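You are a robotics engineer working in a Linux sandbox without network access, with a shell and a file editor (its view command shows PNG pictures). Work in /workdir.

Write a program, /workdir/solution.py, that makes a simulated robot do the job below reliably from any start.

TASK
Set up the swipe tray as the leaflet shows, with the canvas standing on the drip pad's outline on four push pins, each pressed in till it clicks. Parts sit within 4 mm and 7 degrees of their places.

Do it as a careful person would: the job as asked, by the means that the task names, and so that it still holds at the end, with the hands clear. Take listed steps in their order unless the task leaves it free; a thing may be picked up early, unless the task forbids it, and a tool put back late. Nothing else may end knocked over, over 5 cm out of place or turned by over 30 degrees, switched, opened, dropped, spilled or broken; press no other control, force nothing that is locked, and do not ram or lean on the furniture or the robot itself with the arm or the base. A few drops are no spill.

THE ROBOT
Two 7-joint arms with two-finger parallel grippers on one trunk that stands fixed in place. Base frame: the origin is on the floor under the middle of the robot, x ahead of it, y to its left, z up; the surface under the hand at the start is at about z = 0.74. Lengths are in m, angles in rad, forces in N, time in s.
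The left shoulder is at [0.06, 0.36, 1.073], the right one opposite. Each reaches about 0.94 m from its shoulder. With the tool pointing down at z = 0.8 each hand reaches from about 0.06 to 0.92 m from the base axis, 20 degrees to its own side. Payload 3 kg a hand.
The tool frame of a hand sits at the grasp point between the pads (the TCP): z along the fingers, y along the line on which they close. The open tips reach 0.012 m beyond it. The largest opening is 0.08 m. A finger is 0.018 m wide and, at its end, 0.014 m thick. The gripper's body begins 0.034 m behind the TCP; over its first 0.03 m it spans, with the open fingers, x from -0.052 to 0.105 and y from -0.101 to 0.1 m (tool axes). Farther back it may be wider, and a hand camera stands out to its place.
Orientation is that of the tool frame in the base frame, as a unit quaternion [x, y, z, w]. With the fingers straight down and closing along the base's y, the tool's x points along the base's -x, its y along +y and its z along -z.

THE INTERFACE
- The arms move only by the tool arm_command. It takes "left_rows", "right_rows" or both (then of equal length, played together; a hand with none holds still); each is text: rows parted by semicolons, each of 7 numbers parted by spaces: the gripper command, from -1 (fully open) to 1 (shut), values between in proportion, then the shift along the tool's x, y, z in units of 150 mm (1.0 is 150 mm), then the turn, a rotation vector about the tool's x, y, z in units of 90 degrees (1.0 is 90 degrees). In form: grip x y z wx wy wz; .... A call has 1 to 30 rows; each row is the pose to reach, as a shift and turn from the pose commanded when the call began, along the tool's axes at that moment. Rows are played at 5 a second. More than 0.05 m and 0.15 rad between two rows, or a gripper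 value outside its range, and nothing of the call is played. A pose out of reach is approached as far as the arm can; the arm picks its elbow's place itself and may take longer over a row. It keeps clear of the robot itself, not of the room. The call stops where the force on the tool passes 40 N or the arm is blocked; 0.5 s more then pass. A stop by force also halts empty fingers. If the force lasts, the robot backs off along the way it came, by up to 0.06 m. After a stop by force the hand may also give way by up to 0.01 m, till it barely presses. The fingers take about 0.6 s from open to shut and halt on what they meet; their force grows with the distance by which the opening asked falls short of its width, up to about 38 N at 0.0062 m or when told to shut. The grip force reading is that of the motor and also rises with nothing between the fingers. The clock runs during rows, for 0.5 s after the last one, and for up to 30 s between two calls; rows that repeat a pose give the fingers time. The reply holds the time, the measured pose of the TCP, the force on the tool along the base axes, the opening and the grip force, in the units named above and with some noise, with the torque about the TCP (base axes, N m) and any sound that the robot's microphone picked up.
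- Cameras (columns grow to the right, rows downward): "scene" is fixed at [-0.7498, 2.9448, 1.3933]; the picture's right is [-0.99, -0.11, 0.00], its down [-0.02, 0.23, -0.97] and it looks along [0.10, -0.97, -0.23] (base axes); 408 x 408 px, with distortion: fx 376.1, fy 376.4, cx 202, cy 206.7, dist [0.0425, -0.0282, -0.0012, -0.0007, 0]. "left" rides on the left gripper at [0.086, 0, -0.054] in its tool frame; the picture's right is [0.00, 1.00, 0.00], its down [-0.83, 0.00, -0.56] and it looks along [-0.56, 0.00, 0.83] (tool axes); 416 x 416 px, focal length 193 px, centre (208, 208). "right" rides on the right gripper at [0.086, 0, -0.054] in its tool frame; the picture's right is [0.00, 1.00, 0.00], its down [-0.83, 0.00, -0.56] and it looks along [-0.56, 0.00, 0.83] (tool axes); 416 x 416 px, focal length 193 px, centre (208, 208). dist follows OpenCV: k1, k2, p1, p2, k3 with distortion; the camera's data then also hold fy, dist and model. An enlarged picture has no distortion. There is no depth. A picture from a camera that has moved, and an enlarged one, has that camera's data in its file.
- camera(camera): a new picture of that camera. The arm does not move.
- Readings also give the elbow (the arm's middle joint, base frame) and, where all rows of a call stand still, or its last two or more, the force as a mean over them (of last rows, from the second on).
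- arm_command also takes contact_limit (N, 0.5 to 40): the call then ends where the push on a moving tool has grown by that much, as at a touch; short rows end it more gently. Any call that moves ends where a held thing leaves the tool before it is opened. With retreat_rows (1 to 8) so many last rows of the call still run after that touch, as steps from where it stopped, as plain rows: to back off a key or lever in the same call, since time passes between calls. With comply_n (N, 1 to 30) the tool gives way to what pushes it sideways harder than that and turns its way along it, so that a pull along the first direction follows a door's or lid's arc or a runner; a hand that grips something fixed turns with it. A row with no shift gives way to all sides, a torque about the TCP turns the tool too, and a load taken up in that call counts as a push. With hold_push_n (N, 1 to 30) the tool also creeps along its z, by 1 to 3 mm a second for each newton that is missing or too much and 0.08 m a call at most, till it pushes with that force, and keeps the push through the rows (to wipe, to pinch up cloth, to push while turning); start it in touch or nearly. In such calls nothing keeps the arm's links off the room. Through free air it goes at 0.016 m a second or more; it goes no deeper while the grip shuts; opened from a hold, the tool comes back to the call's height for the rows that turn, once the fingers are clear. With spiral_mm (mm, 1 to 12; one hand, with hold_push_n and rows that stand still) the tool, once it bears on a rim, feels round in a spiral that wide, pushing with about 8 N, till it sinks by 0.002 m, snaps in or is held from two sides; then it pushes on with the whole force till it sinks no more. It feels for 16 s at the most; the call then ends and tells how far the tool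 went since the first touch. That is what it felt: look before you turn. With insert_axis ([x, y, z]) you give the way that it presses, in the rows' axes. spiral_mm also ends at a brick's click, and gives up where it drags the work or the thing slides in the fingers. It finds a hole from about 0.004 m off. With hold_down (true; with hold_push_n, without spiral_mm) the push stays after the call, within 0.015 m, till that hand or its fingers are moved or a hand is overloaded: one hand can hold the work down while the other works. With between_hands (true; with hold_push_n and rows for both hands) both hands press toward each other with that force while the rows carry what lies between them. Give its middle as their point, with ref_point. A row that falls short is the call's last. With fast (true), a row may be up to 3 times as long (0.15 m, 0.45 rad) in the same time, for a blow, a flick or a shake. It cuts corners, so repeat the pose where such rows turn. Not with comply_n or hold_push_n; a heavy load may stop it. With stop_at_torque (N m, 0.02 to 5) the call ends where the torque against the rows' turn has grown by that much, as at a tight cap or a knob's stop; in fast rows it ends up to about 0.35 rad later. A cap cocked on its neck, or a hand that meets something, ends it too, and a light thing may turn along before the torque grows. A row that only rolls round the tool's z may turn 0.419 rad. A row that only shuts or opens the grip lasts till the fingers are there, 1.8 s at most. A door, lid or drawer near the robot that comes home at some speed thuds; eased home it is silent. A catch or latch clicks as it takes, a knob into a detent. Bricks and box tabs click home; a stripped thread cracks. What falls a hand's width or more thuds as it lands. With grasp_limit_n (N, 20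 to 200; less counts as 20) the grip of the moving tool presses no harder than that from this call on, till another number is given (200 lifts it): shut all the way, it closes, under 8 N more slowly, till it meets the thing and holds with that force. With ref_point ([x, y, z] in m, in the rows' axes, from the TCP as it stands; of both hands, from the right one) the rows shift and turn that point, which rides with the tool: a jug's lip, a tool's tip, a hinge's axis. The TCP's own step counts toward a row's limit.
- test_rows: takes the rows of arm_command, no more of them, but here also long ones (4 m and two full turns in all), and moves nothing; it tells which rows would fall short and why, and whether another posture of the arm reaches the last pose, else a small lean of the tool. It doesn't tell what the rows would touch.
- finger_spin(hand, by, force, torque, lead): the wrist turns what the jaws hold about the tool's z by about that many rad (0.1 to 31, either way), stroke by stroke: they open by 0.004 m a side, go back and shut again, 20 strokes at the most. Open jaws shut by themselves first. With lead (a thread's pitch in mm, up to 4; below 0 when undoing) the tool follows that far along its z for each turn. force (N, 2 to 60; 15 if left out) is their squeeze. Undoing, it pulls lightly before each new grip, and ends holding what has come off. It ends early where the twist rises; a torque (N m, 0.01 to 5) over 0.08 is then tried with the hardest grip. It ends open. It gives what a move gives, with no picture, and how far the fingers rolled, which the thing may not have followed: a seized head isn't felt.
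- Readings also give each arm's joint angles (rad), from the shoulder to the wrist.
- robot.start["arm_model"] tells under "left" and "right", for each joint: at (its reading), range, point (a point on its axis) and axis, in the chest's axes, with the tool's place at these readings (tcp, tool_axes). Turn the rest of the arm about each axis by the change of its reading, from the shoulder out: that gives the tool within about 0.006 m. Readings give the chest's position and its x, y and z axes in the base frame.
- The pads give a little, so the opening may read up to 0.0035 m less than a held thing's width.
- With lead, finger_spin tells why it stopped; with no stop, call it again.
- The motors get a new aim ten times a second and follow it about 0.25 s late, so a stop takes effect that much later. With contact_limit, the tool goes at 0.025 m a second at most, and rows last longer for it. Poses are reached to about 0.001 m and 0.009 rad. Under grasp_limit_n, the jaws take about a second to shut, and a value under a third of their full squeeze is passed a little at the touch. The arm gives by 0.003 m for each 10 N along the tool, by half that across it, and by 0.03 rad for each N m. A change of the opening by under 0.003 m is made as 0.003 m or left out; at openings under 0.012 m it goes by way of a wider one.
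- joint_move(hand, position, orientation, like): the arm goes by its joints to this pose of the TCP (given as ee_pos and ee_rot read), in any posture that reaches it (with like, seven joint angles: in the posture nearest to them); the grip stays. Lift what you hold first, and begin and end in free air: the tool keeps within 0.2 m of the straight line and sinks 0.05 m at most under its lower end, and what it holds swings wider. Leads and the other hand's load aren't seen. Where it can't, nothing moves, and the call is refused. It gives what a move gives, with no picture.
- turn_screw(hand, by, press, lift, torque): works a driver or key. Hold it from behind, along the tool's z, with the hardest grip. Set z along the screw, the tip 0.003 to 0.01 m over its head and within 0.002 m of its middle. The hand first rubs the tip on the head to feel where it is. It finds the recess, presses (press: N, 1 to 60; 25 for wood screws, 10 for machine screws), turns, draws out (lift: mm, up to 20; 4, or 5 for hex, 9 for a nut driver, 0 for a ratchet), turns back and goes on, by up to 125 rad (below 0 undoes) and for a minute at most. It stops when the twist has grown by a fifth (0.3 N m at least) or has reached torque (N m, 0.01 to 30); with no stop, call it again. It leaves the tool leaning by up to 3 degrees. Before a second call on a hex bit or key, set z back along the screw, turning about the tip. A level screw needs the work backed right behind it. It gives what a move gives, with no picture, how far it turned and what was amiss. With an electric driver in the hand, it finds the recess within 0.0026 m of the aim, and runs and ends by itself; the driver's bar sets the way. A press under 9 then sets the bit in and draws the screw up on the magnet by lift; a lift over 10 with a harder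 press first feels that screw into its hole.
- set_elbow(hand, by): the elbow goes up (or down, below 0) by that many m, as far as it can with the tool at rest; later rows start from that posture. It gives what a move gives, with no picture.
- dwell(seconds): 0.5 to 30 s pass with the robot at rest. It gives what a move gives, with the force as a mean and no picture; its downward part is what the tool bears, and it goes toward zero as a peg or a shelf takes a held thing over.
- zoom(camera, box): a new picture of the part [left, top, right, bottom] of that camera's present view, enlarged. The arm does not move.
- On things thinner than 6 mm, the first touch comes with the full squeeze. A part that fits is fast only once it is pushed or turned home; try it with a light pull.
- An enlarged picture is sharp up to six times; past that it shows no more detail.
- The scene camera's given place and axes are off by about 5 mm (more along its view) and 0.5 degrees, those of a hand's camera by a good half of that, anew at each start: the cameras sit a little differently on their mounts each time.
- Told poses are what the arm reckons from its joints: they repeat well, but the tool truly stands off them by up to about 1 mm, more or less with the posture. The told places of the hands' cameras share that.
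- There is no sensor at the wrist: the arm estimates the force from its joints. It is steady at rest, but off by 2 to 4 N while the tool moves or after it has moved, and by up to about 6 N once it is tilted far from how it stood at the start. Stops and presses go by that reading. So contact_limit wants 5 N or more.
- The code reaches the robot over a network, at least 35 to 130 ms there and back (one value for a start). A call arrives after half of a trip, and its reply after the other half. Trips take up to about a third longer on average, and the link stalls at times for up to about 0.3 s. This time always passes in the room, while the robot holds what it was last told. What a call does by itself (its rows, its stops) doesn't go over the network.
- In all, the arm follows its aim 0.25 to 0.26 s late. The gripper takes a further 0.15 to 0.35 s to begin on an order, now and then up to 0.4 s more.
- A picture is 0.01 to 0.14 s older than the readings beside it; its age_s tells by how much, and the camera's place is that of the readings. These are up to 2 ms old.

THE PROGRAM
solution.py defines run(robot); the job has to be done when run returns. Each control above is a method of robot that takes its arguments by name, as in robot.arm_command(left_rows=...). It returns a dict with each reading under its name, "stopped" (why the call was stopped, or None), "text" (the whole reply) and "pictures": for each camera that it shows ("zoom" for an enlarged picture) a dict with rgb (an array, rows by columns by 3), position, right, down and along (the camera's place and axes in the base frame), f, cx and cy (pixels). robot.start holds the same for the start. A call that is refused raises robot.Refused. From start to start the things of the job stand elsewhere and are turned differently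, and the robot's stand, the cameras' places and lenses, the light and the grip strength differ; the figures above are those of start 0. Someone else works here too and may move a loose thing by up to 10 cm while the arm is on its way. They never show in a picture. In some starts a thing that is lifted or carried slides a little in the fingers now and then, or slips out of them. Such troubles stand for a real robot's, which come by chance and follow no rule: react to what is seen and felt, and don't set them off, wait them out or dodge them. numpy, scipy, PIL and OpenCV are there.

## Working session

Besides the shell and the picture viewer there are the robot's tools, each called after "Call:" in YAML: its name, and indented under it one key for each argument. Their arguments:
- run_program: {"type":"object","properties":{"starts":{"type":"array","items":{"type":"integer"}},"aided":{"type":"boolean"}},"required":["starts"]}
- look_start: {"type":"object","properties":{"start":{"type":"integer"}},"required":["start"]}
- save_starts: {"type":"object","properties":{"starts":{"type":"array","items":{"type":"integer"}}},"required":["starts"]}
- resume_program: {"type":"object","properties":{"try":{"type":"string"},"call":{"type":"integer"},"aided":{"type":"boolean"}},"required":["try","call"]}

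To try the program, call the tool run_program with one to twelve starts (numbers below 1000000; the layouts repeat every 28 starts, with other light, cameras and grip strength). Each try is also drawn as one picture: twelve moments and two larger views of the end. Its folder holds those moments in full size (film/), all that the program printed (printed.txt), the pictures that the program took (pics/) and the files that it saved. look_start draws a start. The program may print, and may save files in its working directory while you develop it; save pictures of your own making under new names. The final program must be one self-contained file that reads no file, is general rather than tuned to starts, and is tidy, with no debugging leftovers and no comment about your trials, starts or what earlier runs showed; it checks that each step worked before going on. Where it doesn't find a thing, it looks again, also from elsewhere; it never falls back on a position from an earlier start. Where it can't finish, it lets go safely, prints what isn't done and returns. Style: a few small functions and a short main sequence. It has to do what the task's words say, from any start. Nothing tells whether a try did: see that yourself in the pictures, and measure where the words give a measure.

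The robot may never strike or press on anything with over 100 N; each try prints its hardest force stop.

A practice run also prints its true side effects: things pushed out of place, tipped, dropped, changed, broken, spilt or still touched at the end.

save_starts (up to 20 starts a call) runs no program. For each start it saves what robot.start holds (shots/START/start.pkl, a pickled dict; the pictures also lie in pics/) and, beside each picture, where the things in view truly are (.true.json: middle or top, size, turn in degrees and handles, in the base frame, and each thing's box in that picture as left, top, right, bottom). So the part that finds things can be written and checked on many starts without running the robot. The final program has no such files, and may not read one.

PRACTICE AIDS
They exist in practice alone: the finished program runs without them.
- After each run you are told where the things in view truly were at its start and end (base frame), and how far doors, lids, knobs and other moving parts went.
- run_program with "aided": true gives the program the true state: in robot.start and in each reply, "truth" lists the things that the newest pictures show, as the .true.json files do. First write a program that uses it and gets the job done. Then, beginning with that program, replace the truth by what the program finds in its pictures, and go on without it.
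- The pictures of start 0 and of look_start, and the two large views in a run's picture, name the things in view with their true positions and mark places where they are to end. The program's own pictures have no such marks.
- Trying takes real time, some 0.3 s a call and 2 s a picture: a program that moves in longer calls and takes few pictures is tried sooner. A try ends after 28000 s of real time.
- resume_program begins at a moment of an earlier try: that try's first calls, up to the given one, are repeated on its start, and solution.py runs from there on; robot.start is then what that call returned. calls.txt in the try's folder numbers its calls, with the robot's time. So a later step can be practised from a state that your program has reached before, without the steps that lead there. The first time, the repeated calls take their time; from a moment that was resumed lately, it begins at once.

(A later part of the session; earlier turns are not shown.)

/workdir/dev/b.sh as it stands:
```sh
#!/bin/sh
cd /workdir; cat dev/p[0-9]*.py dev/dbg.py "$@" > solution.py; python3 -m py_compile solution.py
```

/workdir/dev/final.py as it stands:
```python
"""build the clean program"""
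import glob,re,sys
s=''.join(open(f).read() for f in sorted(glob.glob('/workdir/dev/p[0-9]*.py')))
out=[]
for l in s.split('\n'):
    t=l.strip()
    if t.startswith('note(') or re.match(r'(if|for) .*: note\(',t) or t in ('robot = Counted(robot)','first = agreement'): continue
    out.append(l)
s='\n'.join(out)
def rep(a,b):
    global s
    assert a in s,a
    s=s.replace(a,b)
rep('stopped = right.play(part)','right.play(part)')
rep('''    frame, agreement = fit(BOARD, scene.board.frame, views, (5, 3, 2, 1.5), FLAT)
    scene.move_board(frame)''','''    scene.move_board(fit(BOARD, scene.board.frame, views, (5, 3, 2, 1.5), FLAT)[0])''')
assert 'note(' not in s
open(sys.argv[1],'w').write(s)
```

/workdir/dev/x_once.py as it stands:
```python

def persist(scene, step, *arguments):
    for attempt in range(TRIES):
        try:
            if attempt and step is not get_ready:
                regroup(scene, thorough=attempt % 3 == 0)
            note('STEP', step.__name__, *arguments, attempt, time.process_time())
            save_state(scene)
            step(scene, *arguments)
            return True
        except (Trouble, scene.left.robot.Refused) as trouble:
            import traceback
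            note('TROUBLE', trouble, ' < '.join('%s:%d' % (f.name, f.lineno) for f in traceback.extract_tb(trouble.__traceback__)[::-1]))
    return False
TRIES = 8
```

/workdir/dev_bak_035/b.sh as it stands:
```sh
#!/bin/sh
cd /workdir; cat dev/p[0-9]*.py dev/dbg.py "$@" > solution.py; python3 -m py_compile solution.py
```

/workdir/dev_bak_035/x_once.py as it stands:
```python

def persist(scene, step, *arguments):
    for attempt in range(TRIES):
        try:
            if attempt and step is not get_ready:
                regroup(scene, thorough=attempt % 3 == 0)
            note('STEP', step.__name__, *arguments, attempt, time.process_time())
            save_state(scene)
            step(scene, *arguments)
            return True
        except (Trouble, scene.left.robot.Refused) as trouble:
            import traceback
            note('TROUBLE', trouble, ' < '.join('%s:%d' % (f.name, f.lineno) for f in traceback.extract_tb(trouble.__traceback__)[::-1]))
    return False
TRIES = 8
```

```bash
cd /workdir && dev/b.sh dev/x_once.py && python3 dev/final.py /tmp/clean.py && awk 'length>120 {print length": "$0}' /tmp/clean.py
```

```text
124:     return best_of([fit(model, frame, views, COARSE[2:] + FINE, STIFF), fit(model, frame, views, COARSE + FINE, STIFF / 8)])
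122:     """The best fit from these frames and shifts, and its agreement. The first frame and level shifts get their chance."""
122:         tools[:, :3, 3] = np.transpose([np.interp(np.linspace(0, marks[-1], count), marks, along) for along in corners.T])
123:         self.grasps, self.widths, self.efforts = map(np.array, zip(*[self.centred(*grasp) for grasp in [*grasps, *loose]]))
127:             perches=[pose(mm(*CARD_HOLDER, BOARD_TOP + 38) + mm(0, along, 0)) for along in sorted(range(-66, 67, 6), key=abs)],
125:                 loose=grasps_at(along_z(0), range(0, 360, 20), (5, 11, 16)) + grasps_at(along_z(20, -15), SIDEWAYS, (11, 16))
121:     """The true place of a camera on its mount, the pad's frame and the misfit, from views of the pad and the fingers."""
128:     frames = [fit(model, frame, views, (8, 6, 4, 3))[0] for frame in search(model, frames, spots - spots[0], views, 0.005)[:12]]
125:     """The best sighting of each place that no known part takes, the best first; places that have disappointed count less."""
127:     efforts = 60 * np.linalg.norm((spots - thing.place)[:, :2], axis=1) + 300 * (ground.height(spots, 8) - spots[:, 2] + 0.012)
124:             pin = min(scene.named("pin") or [scene.find("pin")], key=lambda pin: (near(pin.frame, scene.awkward), pin.tilt))
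```

Call:
run_program:
  starts: [126,136,137,138,139,141,145,146,154,158,162,163]

```text
start 126: the program ran to its end; ended at 1467 s after 771 calls; force stops 0; side effects: none; picture: runs/039_start126/film.png
truly, at the start (base frame, m): small blank canvas middle [0.44, 0.42, 0.757], turned 0.0 degrees; white paint pot middle [0.466, -0.289, 0.771], turned 61.0 degrees; copper paint pot middle [0.471, -0.191, 0.771], turned 49.0 degrees; teal paint pot middle [0.609, -0.338, 0.762], turned 47.0 degrees; yellow paint pot middle [0.562, -0.172, 0.771], turned -89.0 degrees; swipe card middle [0.617, -0.15, 0.787], turned 0.0 degrees; dotting stylus middle [0.615, -0.246, 0.814], turned -90.0 degrees; giant push pin middle [0.586, 0.374, 0.761], turned -139.0 degrees; giant push pin middle [0.59, 0.573, 0.756], turned 60.0 degrees; giant push pin middle [0.57, 0.419, 0.761], turned 113.0 degrees; giant push pin middle [0.627, 0.342, 0.761], turned -136.0 degrees; swipe tray leaflet middle [0.769, 0.108, 0.873], turned -91.0 degrees; swipe tray middle [0.47, 0.115, 0.773], turned -90.0 degrees; swipe board middle [0.485, 0.115, 0.767], turned -90.0 degrees
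truly, at the end (base frame, m): small blank canvas middle [0.427, 0.114, 0.785], turned -90.0 degrees; white paint pot middle [0.571, 0.265, 0.775], turned 16.0 degrees; copper paint pot middle [0.571, 0.204, 0.775], turned 19.0 degrees; teal paint pot middle [0.571, 0.144, 0.775], turned -116.0 degrees; navy paint pot middle [0.571, 0.084, 0.775], turned 64.0 degrees; umber paint pot middle [0.57, 0.025, 0.775], turned 31.0 degrees; yellow paint pot middle [0.572, -0.035, 0.775], turned -134.0 degrees; swipe card middle [0.428, 0.273, 0.791], turned -90.0 degrees; dotting stylus middle [0.429, -0.044, 0.818], turned -73.0 degrees; giant push pin middle [0.488, 0.201, 0.769], turned 136.0 degrees; giant push pin middle [0.488, 0.028, 0.77], turned -75.0 degrees; giant push pin middle [0.367, 0.028, 0.769], turned 60.0 degrees; giant push pin middle [0.366, 0.2, 0.77], turned 19.0 degrees
The swipe tray is set up.

start 136: the program ran to its end; ended at 1530 s after 765 calls; force stops 0; side effects: none; picture: runs/039_start136/film.png
truly, at the start (base frame, m): small blank canvas middle [0.482, 0.235, 0.757], turned 75.0 degrees; white paint pot middle [0.64, -0.345, 0.771], turned -90.0 degrees; copper paint pot middle [0.534, -0.404, 0.771], turned 75.0 degrees; teal paint pot middle [0.628, -0.467, 0.771], turned -121.0 degrees; navy paint pot middle [0.458, -0.322, 0.771], turned 21.0 degrees; umber paint pot middle [0.527, -0.544, 0.761], turned -172.0 degrees; yellow paint pot middle [0.433, -0.441, 0.771], turned -163.0 degrees; swipe card middle [0.717, -0.35, 0.787], turned 0.0 degrees; dotting stylus middle [0.714, -0.446, 0.814], turned -90.0 degrees; giant push pin middle [0.78, 0.255, 0.756], turned 8.0 degrees; giant push pin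 middle [0.685, 0.174, 0.761], turned 74.0 degrees; giant push pin middle [0.626, 0.241, 0.761], turned -136.0 degrees; giant push pin middle [0.731, 0.341, 0.752], turned 105.0 degrees; swipe tray middle [0.57, -0.085, 0.773], turned -90.0 degrees; swipe board middle [0.585, -0.085, 0.767], turned -90.0 degrees; swipe tray leaflet middle [0.88, -0.047, 0.873], turned -87.0 degrees
truly, at the end (base frame, m): small blank canvas middle [0.529, -0.086, 0.785], turned -90.0 degrees; white paint pot middle [0.671, 0.065, 0.775], turned -105.0 degrees; copper paint pot middle [0.671, 0.004, 0.775], turned 60.0 degrees; teal paint pot middle [0.671, -0.055, 0.775], turned -121.0 degrees; navy paint pot middle [0.672, -0.116, 0.775], turned 7.0 degrees; umber paint pot middle [0.671, -0.176, 0.775], turned 18.0 degrees; yellow paint pot middle [0.672, -0.235, 0.775], turned -148.0 degrees; swipe card middle [0.528, 0.074, 0.791], turned -90.0 degrees; dotting stylus middle [0.526, -0.243, 0.818], turned 78.0 degrees; giant push pin middle [0.59, -0.172, 0.77], turned 61.0 degrees; giant push pin middle [0.468, -0.172, 0.769], turned -15.0 degrees; giant push pin middle [0.59, 0.001, 0.769], turned -149.0 degrees; giant push pin middle [0.468, 0.001, 0.77], turned 119.0 degrees
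The swipe tray is set up.

start 137: the program ran to its end; ended at 1288 s after 681 calls; force stops 0; side effects: none; picture: runs/039_start137/film.png
truly, at the start (base frame, m): small blank canvas middle [0.467, 0.333, 0.757], turned 149.0 degrees; white paint pot middle [0.477, -0.492, 0.761], turned 47.0 degrees; copper paint pot middle [0.505, -0.295, 0.771], turned -90.0 degrees; teal paint pot middle [0.588, -0.491, 0.761], turned -4.0 degrees; navy paint pot middle [0.42, -0.295, 0.771], turned -90.0 degrees; umber paint pot middle [0.601, -0.289, 0.771], turned 156.0 degrees; yellow paint pot middle [0.54, -0.381, 0.771], turned 176.0 degrees; swipe card middle [0.667, -0.3, 0.787], turned 0.0 degrees; dotting stylus middle [0.664, -0.396, 0.814], turned -90.0 degrees; giant push pin middle [0.689, 0.302, 0.761], turned 0.0 degrees; giant push pin middle [0.689, 0.131, 0.761], turned -3.0 degrees; giant push pin middle [0.672, 0.232, 0.761], turned -101.0 degrees; giant push pin middle [0.641, 0.175, 0.762], turned -115.0 degrees; swipe tray middle [0.52, -0.035, 0.773], turned -90.0 degrees; swipe board middle [0.535, -0.035, 0.767], turned -90.0 degrees; swipe tray leaflet middle [0.866, -0.047, 0.873], turned -75.0 degrees
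truly, at the end (base frame, m): small blank canvas middle [0.477, -0.034, 0.785], turned 90.0 degrees; white paint pot middle [0.621, 0.115, 0.775], turned -56.0 degrees; copper paint pot middle [0.621, 0.056, 0.775], turned -120.0 degrees; teal paint pot middle [0.622, -0.005, 0.775], turned -123.0 degrees; navy paint pot middle [0.62, -0.065, 0.775], turned -105.0 degrees; umber paint pot middle [0.621, -0.125, 0.775], turned 111.0 degrees; yellow paint pot middle [0.621, -0.185, 0.775], turned 161.0 degrees; swipe card middle [0.478, 0.125, 0.791], turned 90.0 degrees; dotting stylus middle [0.476, -0.195, 0.818], turned -59.0 degrees; giant push pin middle [0.538, -0.12, 0.77], turned 121.0 degrees; giant push pin middle [0.415, 0.052, 0.77], turned 59.0 degrees; giant push pin middle [0.416, -0.121, 0.769], turned -131.0 degrees; giant push pin middle [0.537, 0.053, 0.769], turned -166.0 degrees
The swipe tray is set up.

start 138: the program ran to its end; ended at 1459 s after 773 calls; force stops 0; side effects: none; picture: runs/039_start138/film.png
truly, at the start (base frame, m): small blank canvas middle [0.49, 0.27, 0.757], turned 0.0 degrees; white paint pot middle [0.59, -0.295, 0.771], turned -90.0 degrees; copper paint pot middle [0.51, -0.375, 0.771], turned 68.0 degrees; teal paint pot middle [0.64, -0.494, 0.761], turned 174.0 degrees; navy paint pot middle [0.427, -0.28, 0.771], turned 95.0 degrees; umber paint pot middle [0.507, -0.495, 0.762], turned 160.0 degrees; yellow paint pot middle [0.426, -0.44, 0.771], turned 132.0 degrees; swipe card middle [0.667, -0.3, 0.787], turned 0.0 degrees; dotting stylus middle [0.664, -0.396, 0.814], turned -90.0 degrees; giant push pin middle [0.734, 0.345, 0.752], turned -30.0 degrees; giant push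 pin middle [0.683, 0.196, 0.761], turned 180.0 degrees; giant push pin middle [0.716, 0.302, 0.756], turned 48.0 degrees; giant push pin middle [0.505, 0.444, 0.752], turned -19.0 degrees; swipe tray middle [0.52, -0.035, 0.773], turned -90.0 degrees; swipe board middle [0.535, -0.035, 0.767], turned -90.0 degrees; swipe tray leaflet middle [0.847, -0.012, 0.873], turned -88.0 degrees
truly, at the end (base frame, m): small blank canvas middle [0.478, -0.036, 0.785], turned 90.0 degrees; white paint pot middle [0.621, 0.115, 0.775], turned -103.0 degrees; copper paint pot middle [0.621, 0.054, 0.775], turned 39.0 degrees; teal paint pot middle [0.622, -0.007, 0.775], turned -48.0 degrees; navy paint pot middle [0.622, -0.066, 0.775], turned 50.0 degrees; umber paint pot middle [0.622, -0.126, 0.775], turned -7.0 degrees; yellow paint pot middle [0.621, -0.186, 0.775], turned 151.0 degrees; swipe card middle [0.478, 0.121, 0.791], turned -90.0 degrees; dotting stylus middle [0.478, -0.192, 0.818], turned -58.0 degrees; giant push pin middle [0.417, 0.05, 0.77], turned 135.0 degrees; giant push pin middle [0.539, -0.122, 0.77], turned -14.0 degrees; giant push pin middle [0.539, 0.051, 0.769], turned -75.0 degrees; giant push pin middle [0.417, -0.123, 0.769], turned 120.0 degrees
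The swipe tray is set up.

start 139: the program ran to its end; ended at 1317 s after 650 calls; force stops 0; side effects: none; picture: runs/039_start139/film.png
truly, at the start (base frame, m): small blank canvas middle [0.511, 0.255, 0.757], turned 91.0 degrees; white paint pot middle [0.59, -0.345, 0.771], turned -90.0 degrees; copper paint pot middle [0.494, -0.35, 0.771], turned -78.0 degrees; teal paint pot middle [0.581, -0.465, 0.771], turned -141.0 degrees; navy paint pot middle [0.413, -0.367, 0.771], turned -131.0 degrees; umber paint pot middle [0.505, -0.44, 0.771], turned -90.0 degrees; yellow paint pot middle [0.414, -0.547, 0.762], turned -170.0 degrees; swipe card middle [0.667, -0.35, 0.787], turned 0.0 degrees; dotting stylus middle [0.664, -0.446, 0.814], turned -90.0 degrees; giant push pin middle [0.625, 0.205, 0.762], turned -153.0 degrees; giant push pin middle [0.783, 0.196, 0.752], turned 38.0 degrees; giant push pin middle [0.677, 0.221, 0.761], turned 42.0 degrees; giant push pin middle [0.645, 0.149, 0.768], turned -90.0 degrees; swipe tray middle [0.52, -0.085, 0.773], turned -90.0 degrees; swipe board middle [0.535, -0.085, 0.767], turned -90.0 degrees; swipe tray leaflet middle [0.863, -0.048, 0.873], turned -82.0 degrees
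truly, at the end (base frame, m): small blank canvas middle [0.478, -0.087, 0.785], turned 90.0 degrees; white paint pot middle [0.622, 0.064, 0.775], turned -76.0 degrees; copper paint pot middle [0.621, 0.004, 0.775], turned -63.0 degrees; teal paint pot middle [0.622, -0.056, 0.775], turned -126.0 degrees; navy paint pot middle [0.622, -0.115, 0.775], turned -161.0 degrees; umber paint pot middle [0.622, -0.176, 0.775], turned -105.0 degrees; yellow paint pot middle [0.621, -0.236, 0.775], turned 54.0 degrees; swipe card middle [0.479, 0.07, 0.791], turned 90.0 degrees; dotting stylus middle [0.479, -0.242, 0.818], turned -75.0 degrees; giant push pin middle [0.54, -0.173, 0.77], turned 75.0 degrees; giant push pin middle [0.539, 0.0, 0.769], turned -166.0 degrees; giant push pin middle [0.417, -0.173, 0.769], turned 44.0 degrees; giant push pin middle [0.417, 0.0, 0.77], turned -90.0 degrees
The swipe tray is set up.

start 141: the program ran to its end; ended at 1360 s after 681 calls; force stops 0; side effects: none; picture: runs/039_start141/film.png
truly, at the start (base frame, m): small blank canvas middle [0.387, 0.26, 0.757], turned -76.0 degrees; white paint pot middle [0.293, -0.519, 0.762], turned 129.0 degrees; copper paint pot middle [0.405, -0.345, 0.771], turned -90.0 degrees; teal paint pot middle [0.51, -0.419, 0.771], turned 140.0 degrees; navy paint pot middle [0.321, -0.335, 0.771], turned 22.0 degrees; umber paint pot middle [0.413, -0.457, 0.771], turned 25.0 degrees; yellow paint pot middle [0.516, -0.54, 0.761], turned -176.0 degrees; swipe card middle [0.567, -0.35, 0.787], turned 0.0 degrees; dotting stylus middle [0.564, -0.446, 0.814], turned -90.0 degrees; giant push pin middle [0.609, 0.352, 0.756], turned 61.0 degrees; giant push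 pin middle [0.545, 0.243, 0.768], turned -90.0 degrees; giant push pin middle [0.662, 0.154, 0.752], turned 118.0 degrees; giant push pin middle [0.508, 0.365, 0.756], turned 116.0 degrees; swipe tray leaflet middle [0.76, -0.135, 0.873], turned -87.0 degrees; swipe board middle [0.435, -0.085, 0.767], turned -90.0 degrees; swipe tray middle [0.42, -0.085, 0.773], turned -90.0 degrees
truly, at the end (base frame, m): small blank canvas middle [0.377, -0.085, 0.785], turned -89.0 degrees; white paint pot middle [0.521, 0.065, 0.775], turned 39.0 degrees; copper paint pot middle [0.521, 0.005, 0.775], turned -119.0 degrees; teal paint pot middle [0.521, -0.056, 0.775], turned -175.0 degrees; navy paint pot middle [0.521, -0.116, 0.775], turned -37.0 degrees; umber paint pot middle [0.522, -0.175, 0.775], turned 10.0 degrees; yellow paint pot middle [0.522, -0.237, 0.775], turned 11.0 degrees; swipe card middle [0.378, 0.073, 0.791], turned 90.0 degrees; dotting stylus middle [0.377, -0.244, 0.818], turned -45.0 degrees; giant push pin middle [0.437, 0.003, 0.77], turned 125.0 degrees; giant push pin middle [0.315, 0.001, 0.769], turned -90.0 degrees; giant push pin middle [0.317, -0.172, 0.77], turned 61.0 degrees; giant push pin middle [0.439, -0.17, 0.769], turned -180.0 degrees
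The swipe tray is set up.

start 145: the program ran to its end; ended at 1370 s after 691 calls; force stops 0; side effects: none; picture: runs/039_start145/film.png
truly, at the start (base frame, m): small blank canvas middle [0.488, 0.456, 0.757], turned -60.0 degrees; white paint pot middle [0.675, -0.342, 0.762], turned 175.0 degrees; copper paint pot middle [0.505, -0.145, 0.771], turned -90.0 degrees; teal paint pot middle [0.574, -0.276, 0.771], turned 31.0 degrees; navy paint pot middle [0.405, -0.155, 0.771], turned -155.0 degrees; umber paint pot middle [0.492, -0.275, 0.771], turned -23.0 degrees; yellow paint pot middle [0.396, -0.251, 0.771], turned -91.0 degrees; swipe card middle [0.667, -0.15, 0.787], turned 0.0 degrees; dotting stylus middle [0.664, -0.246, 0.814], turned -90.0 degrees; giant push pin middle [0.685, 0.391, 0.761], turned 35.0 degrees; giant push pin middle [0.646, 0.54, 0.754], turned 64.0 degrees; giant push pin middle [0.759, 0.529, 0.752], turned -118.0 degrees; giant push pin middle [0.692, 0.274, 0.761], turned -176.0 degrees; swipe tray middle [0.52, 0.115, 0.773], turned -90.0 degrees; swipe board middle [0.535, 0.115, 0.767], turned -90.0 degrees
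truly, at the end (base frame, m): small blank canvas middle [0.479, 0.114, 0.785], turned -90.0 degrees; white paint pot middle [0.621, 0.264, 0.775], turned -126.0 degrees; copper paint pot middle [0.622, 0.204, 0.775], turned -134.0 degrees; teal paint pot middle [0.622, 0.144, 0.775], turned 2.0 degrees; navy paint pot middle [0.622, 0.084, 0.775], turned 145.0 degrees; umber paint pot middle [0.622, 0.024, 0.775], turned -53.0 degrees; yellow paint pot middle [0.621, -0.036, 0.775], turned -120.0 degrees; swipe card middle [0.478, 0.273, 0.791], turned 90.0 degrees; dotting stylus middle [0.48, -0.044, 0.818], turned -90.0 degrees; giant push pin middle [0.418, 0.028, 0.769], turned -54.0 degrees; giant push pin middle [0.418, 0.201, 0.77], turned -165.0 degrees; giant push pin middle [0.54, 0.201, 0.769], turned -29.0 degrees; giant push pin middle [0.54, 0.028, 0.77], turned -30.0 degrees
The swipe tray is set up.

start 146: the program ran to its end; ended at 1328 s after 688 calls; force stops 0; side effects: none; picture: runs/039_start146/film.png
truly, at the start (base frame, m): small blank canvas middle [0.467, 0.378, 0.757], turned -95.0 degrees; white paint pot middle [0.655, -0.204, 0.771], turned 14.0 degrees; copper paint pot middle [0.555, -0.195, 0.771], turned -90.0 degrees; teal paint pot middle [0.439, -0.198, 0.771], turned 122.0 degrees; navy paint pot middle [0.517, -0.393, 0.762], turned 180.0 degrees; umber paint pot middle [0.555, -0.29, 0.771], turned -90.0 degrees; yellow paint pot middle [0.47, -0.273, 0.771], turned 176.0 degrees; swipe card middle [0.717, -0.2, 0.787], turned 0.0 degrees; dotting stylus middle [0.714, -0.296, 0.814], turned -90.0 degrees; giant push pin middle [0.587, 0.491, 0.752], turned 130.0 degrees; giant push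 pin middle [0.591, 0.292, 0.761], turned 81.0 degrees; giant push pin middle [0.742, 0.294, 0.761], turned -61.0 degrees; giant push pin middle [0.62, 0.383, 0.761], turned -41.0 degrees; swipe tray middle [0.57, 0.065, 0.773], turned -90.0 degrees; swipe board middle [0.585, 0.065, 0.767], turned -90.0 degrees; swipe tray leaflet middle [0.88, 0.016, 0.873], turned -93.0 degrees
truly, at the end (base frame, m): small blank canvas middle [0.526, 0.065, 0.785], turned -90.0 degrees; white paint pot middle [0.671, 0.216, 0.775], turned 58.0 degrees; copper paint pot middle [0.67, 0.154, 0.775], turned -165.0 degrees; teal paint pot middle [0.671, 0.095, 0.775], turned 62.0 degrees; navy paint pot middle [0.671, 0.034, 0.775], turned -109.0 degrees; umber paint pot middle [0.671, -0.025, 0.775], turned -110.0 degrees; yellow paint pot middle [0.671, -0.085, 0.775], turned -169.0 degrees; swipe card middle [0.527, 0.222, 0.791], turned 90.0 degrees; dotting stylus middle [0.527, -0.092, 0.818], turned -89.0 degrees; giant push pin middle [0.465, 0.151, 0.77], turned 31.0 degrees; giant push pin middle [0.466, -0.022, 0.769], turned 14.0 degrees; giant push pin middle [0.588, -0.021, 0.77], turned 74.0 degrees; giant push pin middle [0.587, 0.152, 0.769], turned 15.0 degrees
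The swipe tray is set up.

start 154: the program ran to its end; ended at 1060 s after 592 calls; force stops 0; side effects: sw umber on the floor; picture: runs/039_start154/film.png
truly, at the start (base frame, m): small blank canvas middle [0.44, 0.42, 0.757], turned 0.0 degrees; white paint pot middle [0.466, -0.289, 0.771], turned 61.0 degrees; copper paint pot middle [0.471, -0.191, 0.771], turned 49.0 degrees; teal paint pot middle [0.609, -0.338, 0.762], turned 47.0 degrees; yellow paint pot middle [0.562, -0.172, 0.771], turned -89.0 degrees; swipe card middle [0.617, -0.15, 0.787], turned 0.0 degrees; dotting stylus middle [0.615, -0.246, 0.814], turned -90.0 degrees; giant push pin middle [0.586, 0.374, 0.761], turned -139.0 degrees; giant push pin middle [0.59, 0.573, 0.756], turned 60.0 degrees; giant push pin middle [0.57, 0.419, 0.761], turned 113.0 degrees; giant push pin middle [0.627, 0.342, 0.761], turned -136.0 degrees; swipe tray leaflet middle [0.769, 0.108, 0.873], turned -91.0 degrees; swipe board middle [0.485, 0.115, 0.767], turned -90.0 degrees; swipe tray middle [0.47, 0.115, 0.773], turned -90.0 degrees
truly, at the end (base frame, m): small blank canvas middle [0.427, 0.115, 0.785], turned -90.0 degrees; white paint pot middle [0.57, 0.266, 0.775], turned -29.0 degrees; copper paint pot middle [0.569, 0.206, 0.775], turned 19.0 degrees; teal paint pot middle [0.572, 0.145, 0.775], turned -56.0 degrees; navy paint pot middle [0.57, 0.086, 0.775], turned 71.0 degrees; umber paint pot middle [0.088, -0.45, 0.049], turned 166.0 degrees; yellow paint pot middle [0.537, -0.103, 0.771], turned 148.0 degrees; swipe card middle [0.617, -0.15, 0.787], turned 0.0 degrees; giant push pin middle [0.488, 0.029, 0.77], turned 76.0 degrees; giant push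 pin middle [0.488, 0.202, 0.769], turned -166.0 degrees; giant push pin middle [0.366, 0.029, 0.769], turned 31.0 degrees; giant push pin middle [0.366, 0.202, 0.77], turned 164.0 degrees
Not done: setting the umber pot, setting the yellow pot, setting the card, setting the stylus.

start 158: the program ran to its end; ended at 1239 s after 624 calls; force stops 0; side effects: none; picture: runs/039_start158/film.png
truly, at the start (base frame, m): small blank canvas middle [0.44, 0.37, 0.757], turned 0.0 degrees; white paint pot middle [0.535, -0.176, 0.771], turned 92.0 degrees; copper paint pot middle [0.455, -0.195, 0.771], turned -90.0 degrees; teal paint pot middle [0.635, -0.393, 0.761], turned -4.0 degrees; navy paint pot middle [0.47, -0.274, 0.771], turned -80.0 degrees; umber paint pot middle [0.339, -0.341, 0.771], turned -26.0 degrees; yellow paint pot middle [0.363, -0.268, 0.771], turned -2.0 degrees; swipe card middle [0.617, -0.2, 0.787], turned 0.0 degrees; dotting stylus middle [0.615, -0.296, 0.814], turned -90.0 degrees; giant push pin middle [0.514, 0.487, 0.754], turned 129.0 degrees; giant push pin middle [0.646, 0.191, 0.761], turned -168.0 degrees; giant push pin middle [0.638, 0.396, 0.761], turned 8.0 degrees; giant push pin middle [0.665, 0.319, 0.756], turned 11.0 degrees; swipe tray middle [0.47, 0.065, 0.773], turned -90.0 degrees; swipe board middle [0.485, 0.065, 0.767], turned -90.0 degrees; swipe tray leaflet middle [0.811, 0.092, 0.873], turned -91.0 degrees
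truly, at the end (base frame, m): small blank canvas middle [0.426, 0.065, 0.785], turned -90.0 degrees; white paint pot middle [0.57, 0.215, 0.775], turned 47.0 degrees; copper paint pot middle [0.571, 0.155, 0.775], turned -136.0 degrees; teal paint pot middle [0.571, 0.094, 0.775], turned 131.0 degrees; navy paint pot middle [0.571, 0.035, 0.775], turned -124.0 degrees; umber paint pot middle [0.571, -0.025, 0.775], turned 4.0 degrees; yellow paint pot middle [0.572, -0.086, 0.775], turned -93.0 degrees; swipe card middle [0.427, 0.222, 0.791], turned 90.0 degrees; dotting stylus middle [0.426, -0.093, 0.818], turned -58.0 degrees; giant push pin middle [0.366, -0.022, 0.769], turned 30.0 degrees; giant push pin middle [0.364, 0.151, 0.769], turned 15.0 degrees; giant push pin middle [0.488, -0.021, 0.769], turned 90.0 degrees; giant push pin middle [0.486, 0.152, 0.769], turned 117.0 degrees
The swipe tray is set up.

start 162: the program ran to its end; ended at 1328 s after 669 calls; force stops 0; side effects: none; picture: runs/039_start162/film.png
truly, at the start (base frame, m): small blank canvas middle [0.546, 0.367, 0.757], turned 12.0 degrees; white paint pot middle [0.71, -0.184, 0.771], turned 144.0 degrees; copper paint pot middle [0.589, -0.186, 0.771], turned 0.0 degrees; teal paint pot middle [0.795, -0.392, 0.761], turned 178.0 degrees; navy paint pot middle [0.708, -0.319, 0.771], turned 64.0 degrees; umber paint pot middle [0.622, -0.274, 0.771], turned 12.0 degrees; yellow paint pot middle [0.482, -0.311, 0.771], turned 136.0 degrees; swipe card middle [0.767, -0.2, 0.787], turned 0.0 degrees; dotting stylus middle [0.764, -0.296, 0.814], turned -90.0 degrees; giant push pin middle [0.723, 0.336, 0.761], turned 73.0 degrees; giant push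 pin middle [0.723, 0.404, 0.761], turned -19.0 degrees; giant push pin middle [0.863, 0.272, 0.752], turned -164.0 degrees; giant push pin middle [0.815, 0.324, 0.756], turned -162.0 degrees; swipe tray middle [0.62, 0.065, 0.773], turned -90.0 degrees; swipe board middle [0.635, 0.065, 0.767], turned -90.0 degrees
truly, at the end (base frame, m): small blank canvas middle [0.578, 0.066, 0.785], turned -90.0 degrees; white paint pot middle [0.721, 0.216, 0.775], turned -141.0 degrees; copper paint pot middle [0.721, 0.156, 0.775], turned -120.0 degrees; teal paint pot middle [0.721, 0.094, 0.775], turned -4.0 degrees; navy paint pot middle [0.721, 0.035, 0.775], turned 4.0 degrees; umber paint pot middle [0.722, -0.024, 0.775], turned -3.0 degrees; yellow paint pot middle [0.721, -0.084, 0.775], turned 92.0 degrees; swipe card middle [0.578, 0.224, 0.791], turned 90.0 degrees; dotting stylus middle [0.577, -0.093, 0.818], turned -102.0 degrees; giant push pin middle [0.518, -0.021, 0.769], turned 15.0 degrees; giant push pin middle [0.639, 0.152, 0.769], turned -135.0 degrees; giant push pin middle [0.517, 0.152, 0.769], turned 133.0 degrees; giant push pin middle [0.64, -0.02, 0.77], turned 166.0 degrees
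The swipe tray is set up.

start 163: the program ran to its end; ended at 1380 s after 710 calls; force stops 0; side effects: none; picture: runs/039_start163/film.png
truly, at the start (base frame, m): small blank canvas middle [0.39, 0.37, 0.757], turned 0.0 degrees; white paint pot middle [0.49, -0.195, 0.771], turned -90.0 degrees; copper paint pot middle [0.376, -0.206, 0.771], turned 160.0 degrees; teal paint pot middle [0.49, -0.29, 0.771], turned -90.0 degrees; navy paint pot middle [0.279, -0.193, 0.771], turned 54.0 degrees; umber paint pot middle [0.572, -0.393, 0.761], turned 166.0 degrees; yellow paint pot middle [0.284, -0.297, 0.771], turned -135.0 degrees; swipe card middle [0.567, -0.2, 0.787], turned 0.0 degrees; dotting stylus middle [0.564, -0.296, 0.814], turned -90.0 degrees; giant push pin middle [0.632, 0.244, 0.753], turned 78.0 degrees; giant push pin middle [0.422, 0.49, 0.754], turned 123.0 degrees; giant push pin middle [0.516, 0.424, 0.761], turned 180.0 degrees; giant push pin middle [0.576, 0.333, 0.761], turned -58.0 degrees; swipe tray leaflet middle [0.766, 0.065, 0.873], turned -99.0 degrees; swipe tray middle [0.42, 0.065, 0.773], turned -90.0 degrees; swipe board middle [0.435, 0.065, 0.767], turned -90.0 degrees
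truly, at the end (base frame, m): small blank canvas middle [0.377, 0.065, 0.785], turned -90.0 degrees; white paint pot middle [0.52, 0.216, 0.775], turned -43.0 degrees; copper paint pot middle [0.521, 0.155, 0.775], turned 100.0 degrees; teal paint pot middle [0.522, 0.096, 0.775], turned -45.0 degrees; navy paint pot middle [0.521, 0.035, 0.775], turned 21.0 degrees; umber paint pot middle [0.521, -0.025, 0.775], turned -26.0 degrees; yellow paint pot middle [0.52, -0.084, 0.775], turned -60.0 degrees; swipe card middle [0.377, 0.223, 0.791], turned -89.0 degrees; dotting stylus middle [0.38, -0.092, 0.818], turned -62.0 degrees; giant push pin middle [0.317, -0.021, 0.769], turned 132.0 degrees; giant push pin middle [0.439, -0.021, 0.77], turned 45.0 degrees; giant push pin middle [0.316, 0.152, 0.77], turned 75.0 degrees; giant push pin middle [0.438, 0.152, 0.769], turned -135.0 degrees
The swipe tray is set up.
```

```bash
cd /workdir; ls runs | tail -15; ls runs/039_start154*; grep -n "TROUBLE\|SLIP\|SNAG\|REFUSED\| drag \|passed its\|leant\|blocked\|thud" runs/039_start*/log.txt | cut -c1-220 | head -80
```

```text
038_start133
038_start134
038_start135
039_start126
039_start136
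039_start137
039_start138
039_start139
039_start141
039_start145
039_start146
039_start154
039_start158
039_start162
039_start163
calls.txt
film
film.png
log.txt
pics
printed.txt
s0000.pkl
s0054.pkl
s0137.pkl
s0193.pkl
s0266.pkl
s0336.pkl
s0386.pkl
s0393.pkl
s0421.pkl
s0447.pkl
s0473.pkl
s0499.pkl
solution.py
v000.pkl
v001.pkl
v002.pkl
v003.pkl
v004.pkl
v005.pkl
v006.pkl
v007.pkl
v008.pkl
v009.pkl
v010.pkl
v011.pkl
v012.pkl
v013.pkl
v014.pkl
v015.pkl
v016.pkl
v017.pkl
v018.pkl
v019.pkl
v020.pkl
v021.pkl
v022.pkl
v023.pkl
v024.pkl
v025.pkl
v026.pkl
v027.pkl
v028.pkl
v029.pkl
v030.pkl
v031.pkl
v032.pkl
v033.pkl
v034.pkl
v035.pkl
v036.pkl
v037.pkl
v038.pkl
v039.pkl
v040.pkl
v041.pkl
v042.pkl
v043.pkl
v044.pkl
v045.pkl
v046.pkl
v047.pkl
v048.pkl
v049.pkl
v050.pkl
v051.pkl
v052.pkl
v053.pkl
v054.pkl
v055.pkl
v056.pkl
v057.pkl
v058.pkl
v059.pkl
v060.pkl
v061.pkl
v062.pkl
v063.pkl
v064.pkl
v065.pkl
v066.pkl
v067.pkl
v068.pkl
v069.pkl
v070.pkl
v071.pkl
v072.pkl
v073.pkl
v074.pkl
v075.pkl
v076.pkl
v077.pkl
v078.pkl
v079.pkl
v080.pkl
v081.pkl
v082.pkl
v083.pkl
v084.pkl
v085.pkl
v086.pkl
v087.pkl
v088.pkl
v089.pkl
v090.pkl
v091.pkl
v092.pkl
v093.pkl
v094.pkl
v095.pkl
v096.pkl
v097.pkl
runs/039_start126/log.txt:121:c204 SLIP pin [538.3 304.7 796.3 | tilt 14.0 dir 89.8 yaw 49.8] [538.7 306.4 804.8 | tilt 171.1 dir -46.4 yaw -128.9] 
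runs/039_start126/log.txt:122:c204 TROUBLE the pin has slipped out read:607 < play:624 < carry:791 < deliver:1713 < lay_off:1773 < advance:1795 < install:1805 < pin_canvas:1881 < persist:2193 
runs/039_start136/log.txt:34:c70 SLIP canvas [493.8 208.3 799.4 | tilt 0.1 dir 114.5 yaw -103.3] [563.7 232.4 808.0 | tilt 180.0 dir 0.0 yaw 76.9] 
runs/039_start136/log.txt:35:c70 TROUBLE the canvas has slipped out read:607 < play:624 < carry:791 < deliver:1713 < lay_off:1773 < advance:1795 < install:1805 < lay_canvas:1817 < pin_canvas:1875 < persist:2193 
runs/039_start136/log.txt:257:c462 TROUBLE the fingers missed the white pot pick:1640 < advance:1794 < install:1805 < put_in:2019 < persist:2193 
runs/039_start136/log.txt:353:c673 SLIP stylus [693.8 -423.1 867.4 | tilt 1.5 dir -152.3 yaw 1.6] [693.9 -424.0 902.8 | tilt 178.5 dir 20.3 yaw -43.4] 
runs/039_start136/log.txt:354:c673 TROUBLE the stylus has slipped out read:607 < play:624 < carry:791 < deliver:1713 < lay_off:1773 < advance:1795 < install:1805 < put_in:2019 < persist:2193 
runs/039_start138/log.txt:59:c108 SLIP pin [585.5 208.3 775.5 | tilt 70.9 dir 98.8 yaw 139.7] [585.3 217.0 785.0 | tilt 164.8 dir -165.7 yaw 103.9] 
runs/039_start138/log.txt:60:c108 TROUBLE the pin has slipped out read:607 < play:624 < carry:791 < deliver:1713 < lay_off:1773 < advance:1795 < install:1805 < pin_canvas:1881 < persist:2193 
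runs/039_start138/log.txt:258:c464 TROUBLE something has been moved confirm:1504 < pick:1635 < advance:1794 < install:1805 < put_in:2019 < persist:2193 
runs/039_start138/log.txt:283:c520 SLIP copper pot [583.0 -268.4 787.8 | tilt 0.6 dir -148.3 yaw -8.1] [583.3 -269.0 808.7 | tilt 179.5 dir 36.9 yaw -53.0] 
runs/039_start138/log.txt:284:c520 TROUBLE the copper pot has slipped out read:607 < play:624 < carry:791 < deliver:1713 < lay_off:1773 < advance:1795 < install:1805 < put_in:2019 < persist:2193 
runs/039_start138/log.txt:346:c656 SNAG yellow pot [460.5 -406.0 803.0 | tilt 179.7 dir 53.7 yaw -72.5] [0.2, 0.9, 0.0] 
runs/039_start139/log.txt:33:c66 TROUBLE the left hand was held up reach:806 < pick:1636 < advance:1794 < install:1805 < lay_canvas:1817 < pin_canvas:1875 < persist:2193 
runs/039_start141/log.txt:241:c436    REFUSED joint_move it found no way there; nothing moved 
runs/039_start145/log.txt:85:c150 SLIP pin [600.1 306.3 795.9 | tilt 17.9 dir -134.5 yaw -142.5] [598.6 303.9 804.0 | tilt 172.0 dir 57.2 yaw -141.8] 
runs/039_start145/log.txt:86:c150 TROUBLE the pin has slipped out read:607 < play:624 < carry:791 < deliver:1713 < lay_off:1773 < advance:1795 < install:1805 < pin_canvas:1881 < persist:2193 
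runs/039_start146/log.txt:257:c464 SLIP navy pot [601.6 -127.4 806.3 | tilt 37.7 dir -18.6 yaw 30.6] [613.2 -130.7 821.9 | tilt 156.0 dir 106.4 yaw -162.8] 
runs/039_start146/log.txt:258:c464 TROUBLE the navy pot has slipped out read:607 < play:624 < carry:791 < deliver:1713 < lay_off:1773 < advance:1795 < install:1805 < put_in:2019 < persist:2193 
runs/039_start146/log.txt:310:c569 SLIP card [717.1 -200.1 817.3 | tilt 2.9 dir 1.3 yaw -0.1] [714.0 -200.3 849.3 | tilt 132.9 dir -0.3 yaw 0.5] 
runs/039_start146/log.txt:311:c569 TROUBLE the card has slipped out read:607 < play:624 < move:630 < reach:803 < carry:789 < deliver:1713 < lay_off:1773 < advance:1795 < install:1805 < put_in:2019 < persist:2193 
runs/039_start154/log.txt:288:c514    REFUSED joint_move it found no way there; nothing moved 
runs/039_start154/log.txt:289:c515    REFUSED joint_move it found no way there; nothing moved 
runs/039_start154/log.txt:290:c516    REFUSED joint_move it found no way there; nothing moved 
runs/039_start154/log.txt:291:c518    REFUSED joint_move it found no way there; nothing moved 
runs/039_start154/log.txt:292:c520    REFUSED joint_move it found no way there; nothing moved 
runs/039_start154/log.txt:293:c521    REFUSED joint_move it found no way there; nothing moved 
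runs/039_start154/log.txt:294:c523    REFUSED joint_move it found no way there; nothing moved 
runs/039_start154/log.txt:295:c525 TROUBLE the right hand was held up reach:806 < swing:654 < swing:657 < swing:657 < travel:740 < carry:798 < deliver:1713 < lay_off:1773 < advance:1795 < install:1805 < put_in:2019 < per
runs/039_start154/log.txt:298:c528    REFUSED joint_move it found no way there; nothing moved 
runs/039_start154/log.txt:299:c529    REFUSED joint_move it found no way there; nothing moved 
runs/039_start154/log.txt:300:c531    REFUSED joint_move it found no way there; nothing moved 
runs/039_start154/log.txt:301:c533    REFUSED joint_move it found no way there; nothing moved 
runs/039_start154/log.txt:302:c534    REFUSED joint_move it found no way there; nothing moved 
runs/039_start154/log.txt:303:c537    REFUSED joint_move it found no way there; nothing moved 
runs/039_start154/log.txt:304:c538    REFUSED joint_move it found no way there; nothing moved 
runs/039_start154/log.txt:305:c539    REFUSED joint_move it found no way there; nothing moved 
runs/039_start154/log.txt:306:c541    REFUSED joint_move it found no way there; nothing moved 
runs/039_start154/log.txt:307:c543 TROUBLE the right hand was held up reach:806 < swing:654 < swing:657 < swing:656 < travel:740 < go:712 < park:1158 < use:1162 < glance:1187 < spot_board:1206 < follow_board:1215 < regro
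runs/039_start154/log.txt:308:c546    REFUSED joint_move it found no way there; nothing moved 
runs/039_start154/log.txt:309:c547    REFUSED joint_move it found no way there; nothing moved 
runs/039_start154/log.txt:310:c548    REFUSED joint_move it found no way there; nothing moved 
runs/039_start154/log.txt:311:c550    REFUSED joint_move it found no way there; nothing moved 
runs/039_start154/log.txt:312:c552 TROUBLE the right hand was held up reach:806 < swing:654 < swing:657 < swing:656 < travel:740 < go:712 < park:1158 < use:1162 < glance:1187 < spot_board:1206 < follow_board:1215 < regro
runs/039_start154/log.txt:313:c555    REFUSED joint_move it found no way there; nothing moved 
runs/039_start154/log.txt:314:c556    REFUSED joint_move it found no way there; nothing moved 
runs/039_start154/log.txt:315:c557    REFUSED joint_move it found no way there; nothing moved 
runs/039_start154/log.txt:316:c559    REFUSED joint_move it found no way there; nothing moved 
runs/039_start154/log.txt:317:c561 TROUBLE the right hand was held up reach:806 < swing:654 < swing:657 < swing:656 < travel:740 < go:712 < park:1158 < use:1162 < glance:1187 < spot_board:1206 < follow_board:1215 < regro
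runs/039_start154/log.txt:318:c564    REFUSED joint_move it found no way there; nothing moved 
runs/039_start154/log.txt:319:c565    REFUSED joint_move it found no way there; nothing moved 
runs/039_start154/log.txt:320:c566    REFUSED joint_move it found no way there; nothing moved 
runs/039_start154/log.txt:321:c568 TROUBLE the right hand was held up reach:806 < swing:654 < swing:656 < swing:656 < travel:740 < go:712 < park:1158 < use:1162 < glance:1187 < spot_board:1206 < follow_board:1215 < regro
runs/039_start154/log.txt:322:c571    REFUSED joint_move it found no way there; nothing moved 
runs/039_start154/log.txt:323:c572    REFUSED joint_move it found no way there; nothing moved 
runs/039_start154/log.txt:324:c573    REFUSED joint_move it found no way there; nothing moved 
runs/039_start154/log.txt:325:c575 TROUBLE the right hand was held up reach:806 < swing:654 < swing:656 < swing:656 < travel:740 < go:712 < park:1158 < use:1162 < glance:1187 < spot_board:1206 < follow_board:1215 < regro
runs/039_start154/log.txt:326:c578    REFUSED joint_move it found no way there; nothing moved 
runs/039_start154/log.txt:327:c579    REFUSED joint_move it found no way there; nothing moved 
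runs/039_start154/log.txt:328:c580    REFUSED joint_move it found no way there; nothing moved 
runs/039_start154/log.txt:329:c582 TROUBLE the right hand was held up reach:806 < swing:654 < swing:656 < swing:656 < travel:740 < go:712 < park:1158 < use:1162 < glance:1187 < spot_board:1206 < follow_board:1215 < regro
runs/039_start154/log.txt:330:c585    REFUSED joint_move it found no way there; nothing moved 
runs/039_start154/log.txt:331:c586    REFUSED joint_move it found no way there; nothing moved 
runs/039_start154/log.txt:332:c587    REFUSED joint_move it found no way there; nothing moved 
runs/039_start154/log.txt:333:c589 TROUBLE the right hand was held up reach:806 < swing:654 < swing:656 < swing:656 < travel:740 < go:712 < park:1158 < use:1162 < glance:1187 < spot_board:1206 < follow_board:1215 < regro
runs/039_start154/log.txt:335:c590     arm_command ['the right upper arm leant on something, up to 35 N', 'stopped in row 4 (right hand): the arm was blocked (upper arm on somet'] 
runs/039_start154/log.txt:336:c591     arm_command ['the right upper arm leant on something, up to 34 N', 'heard: thud, thud'] 
runs/039_start154/log.txt:337:c592     arm_command ['the right upper arm leant on something, up to 32 N'] 
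runs/039_start163/log.txt:6:c21    REFUSED joint_move it found no way there; nothing moved 
runs/039_start163/log.txt:7:c23    REFUSED joint_move it found no way there; nothing moved 
runs/039_start163/log.txt:8:c25    REFUSED joint_move it found no way there; nothing moved 
runs/039_start163/log.txt:232:c395 SNAG white pot [510.7 -122.5 822.0 | tilt 179.8 dir -102.0 yaw -24.0] [-1.7, -0.1, -0.9] 
runs/039_start163/log.txt:235:c397 SLIP white pot [519.5 146.6 816.2 | tilt 0.3 dir -10.9 yaw -38.8] [519.5 146.4 836.2 | tilt 179.5 dir 179.7 yaw -53.7] 
runs/039_start163/log.txt:236:c397 TROUBLE the white pot has slipped out read:607 < play:624 < carry:791 < deliver:1713 < lay_off:1773 < advance:1795 < install:1805 < put_in:2019 < persist:2193 
runs/039_start163/log.txt:285:c512 SLIP navy pot [416.0 -150.0 800.6 | tilt 3.3 dir 130.0 yaw -21.5] [414.9 -149.2 820.0 | tilt 162.8 dir 163.2 yaw -22.3] 
runs/039_start163/log.txt:286:c512 TROUBLE the navy pot has slipped out read:607 < play:624 < carry:791 < deliver:1713 < lay_off:1773 < advance:1795 < install:1805 < put_in:2019 < persist:2193 
runs/039_start163/log.txt:305:c557    REFUSED joint_move it found no way there; nothing moved 
```

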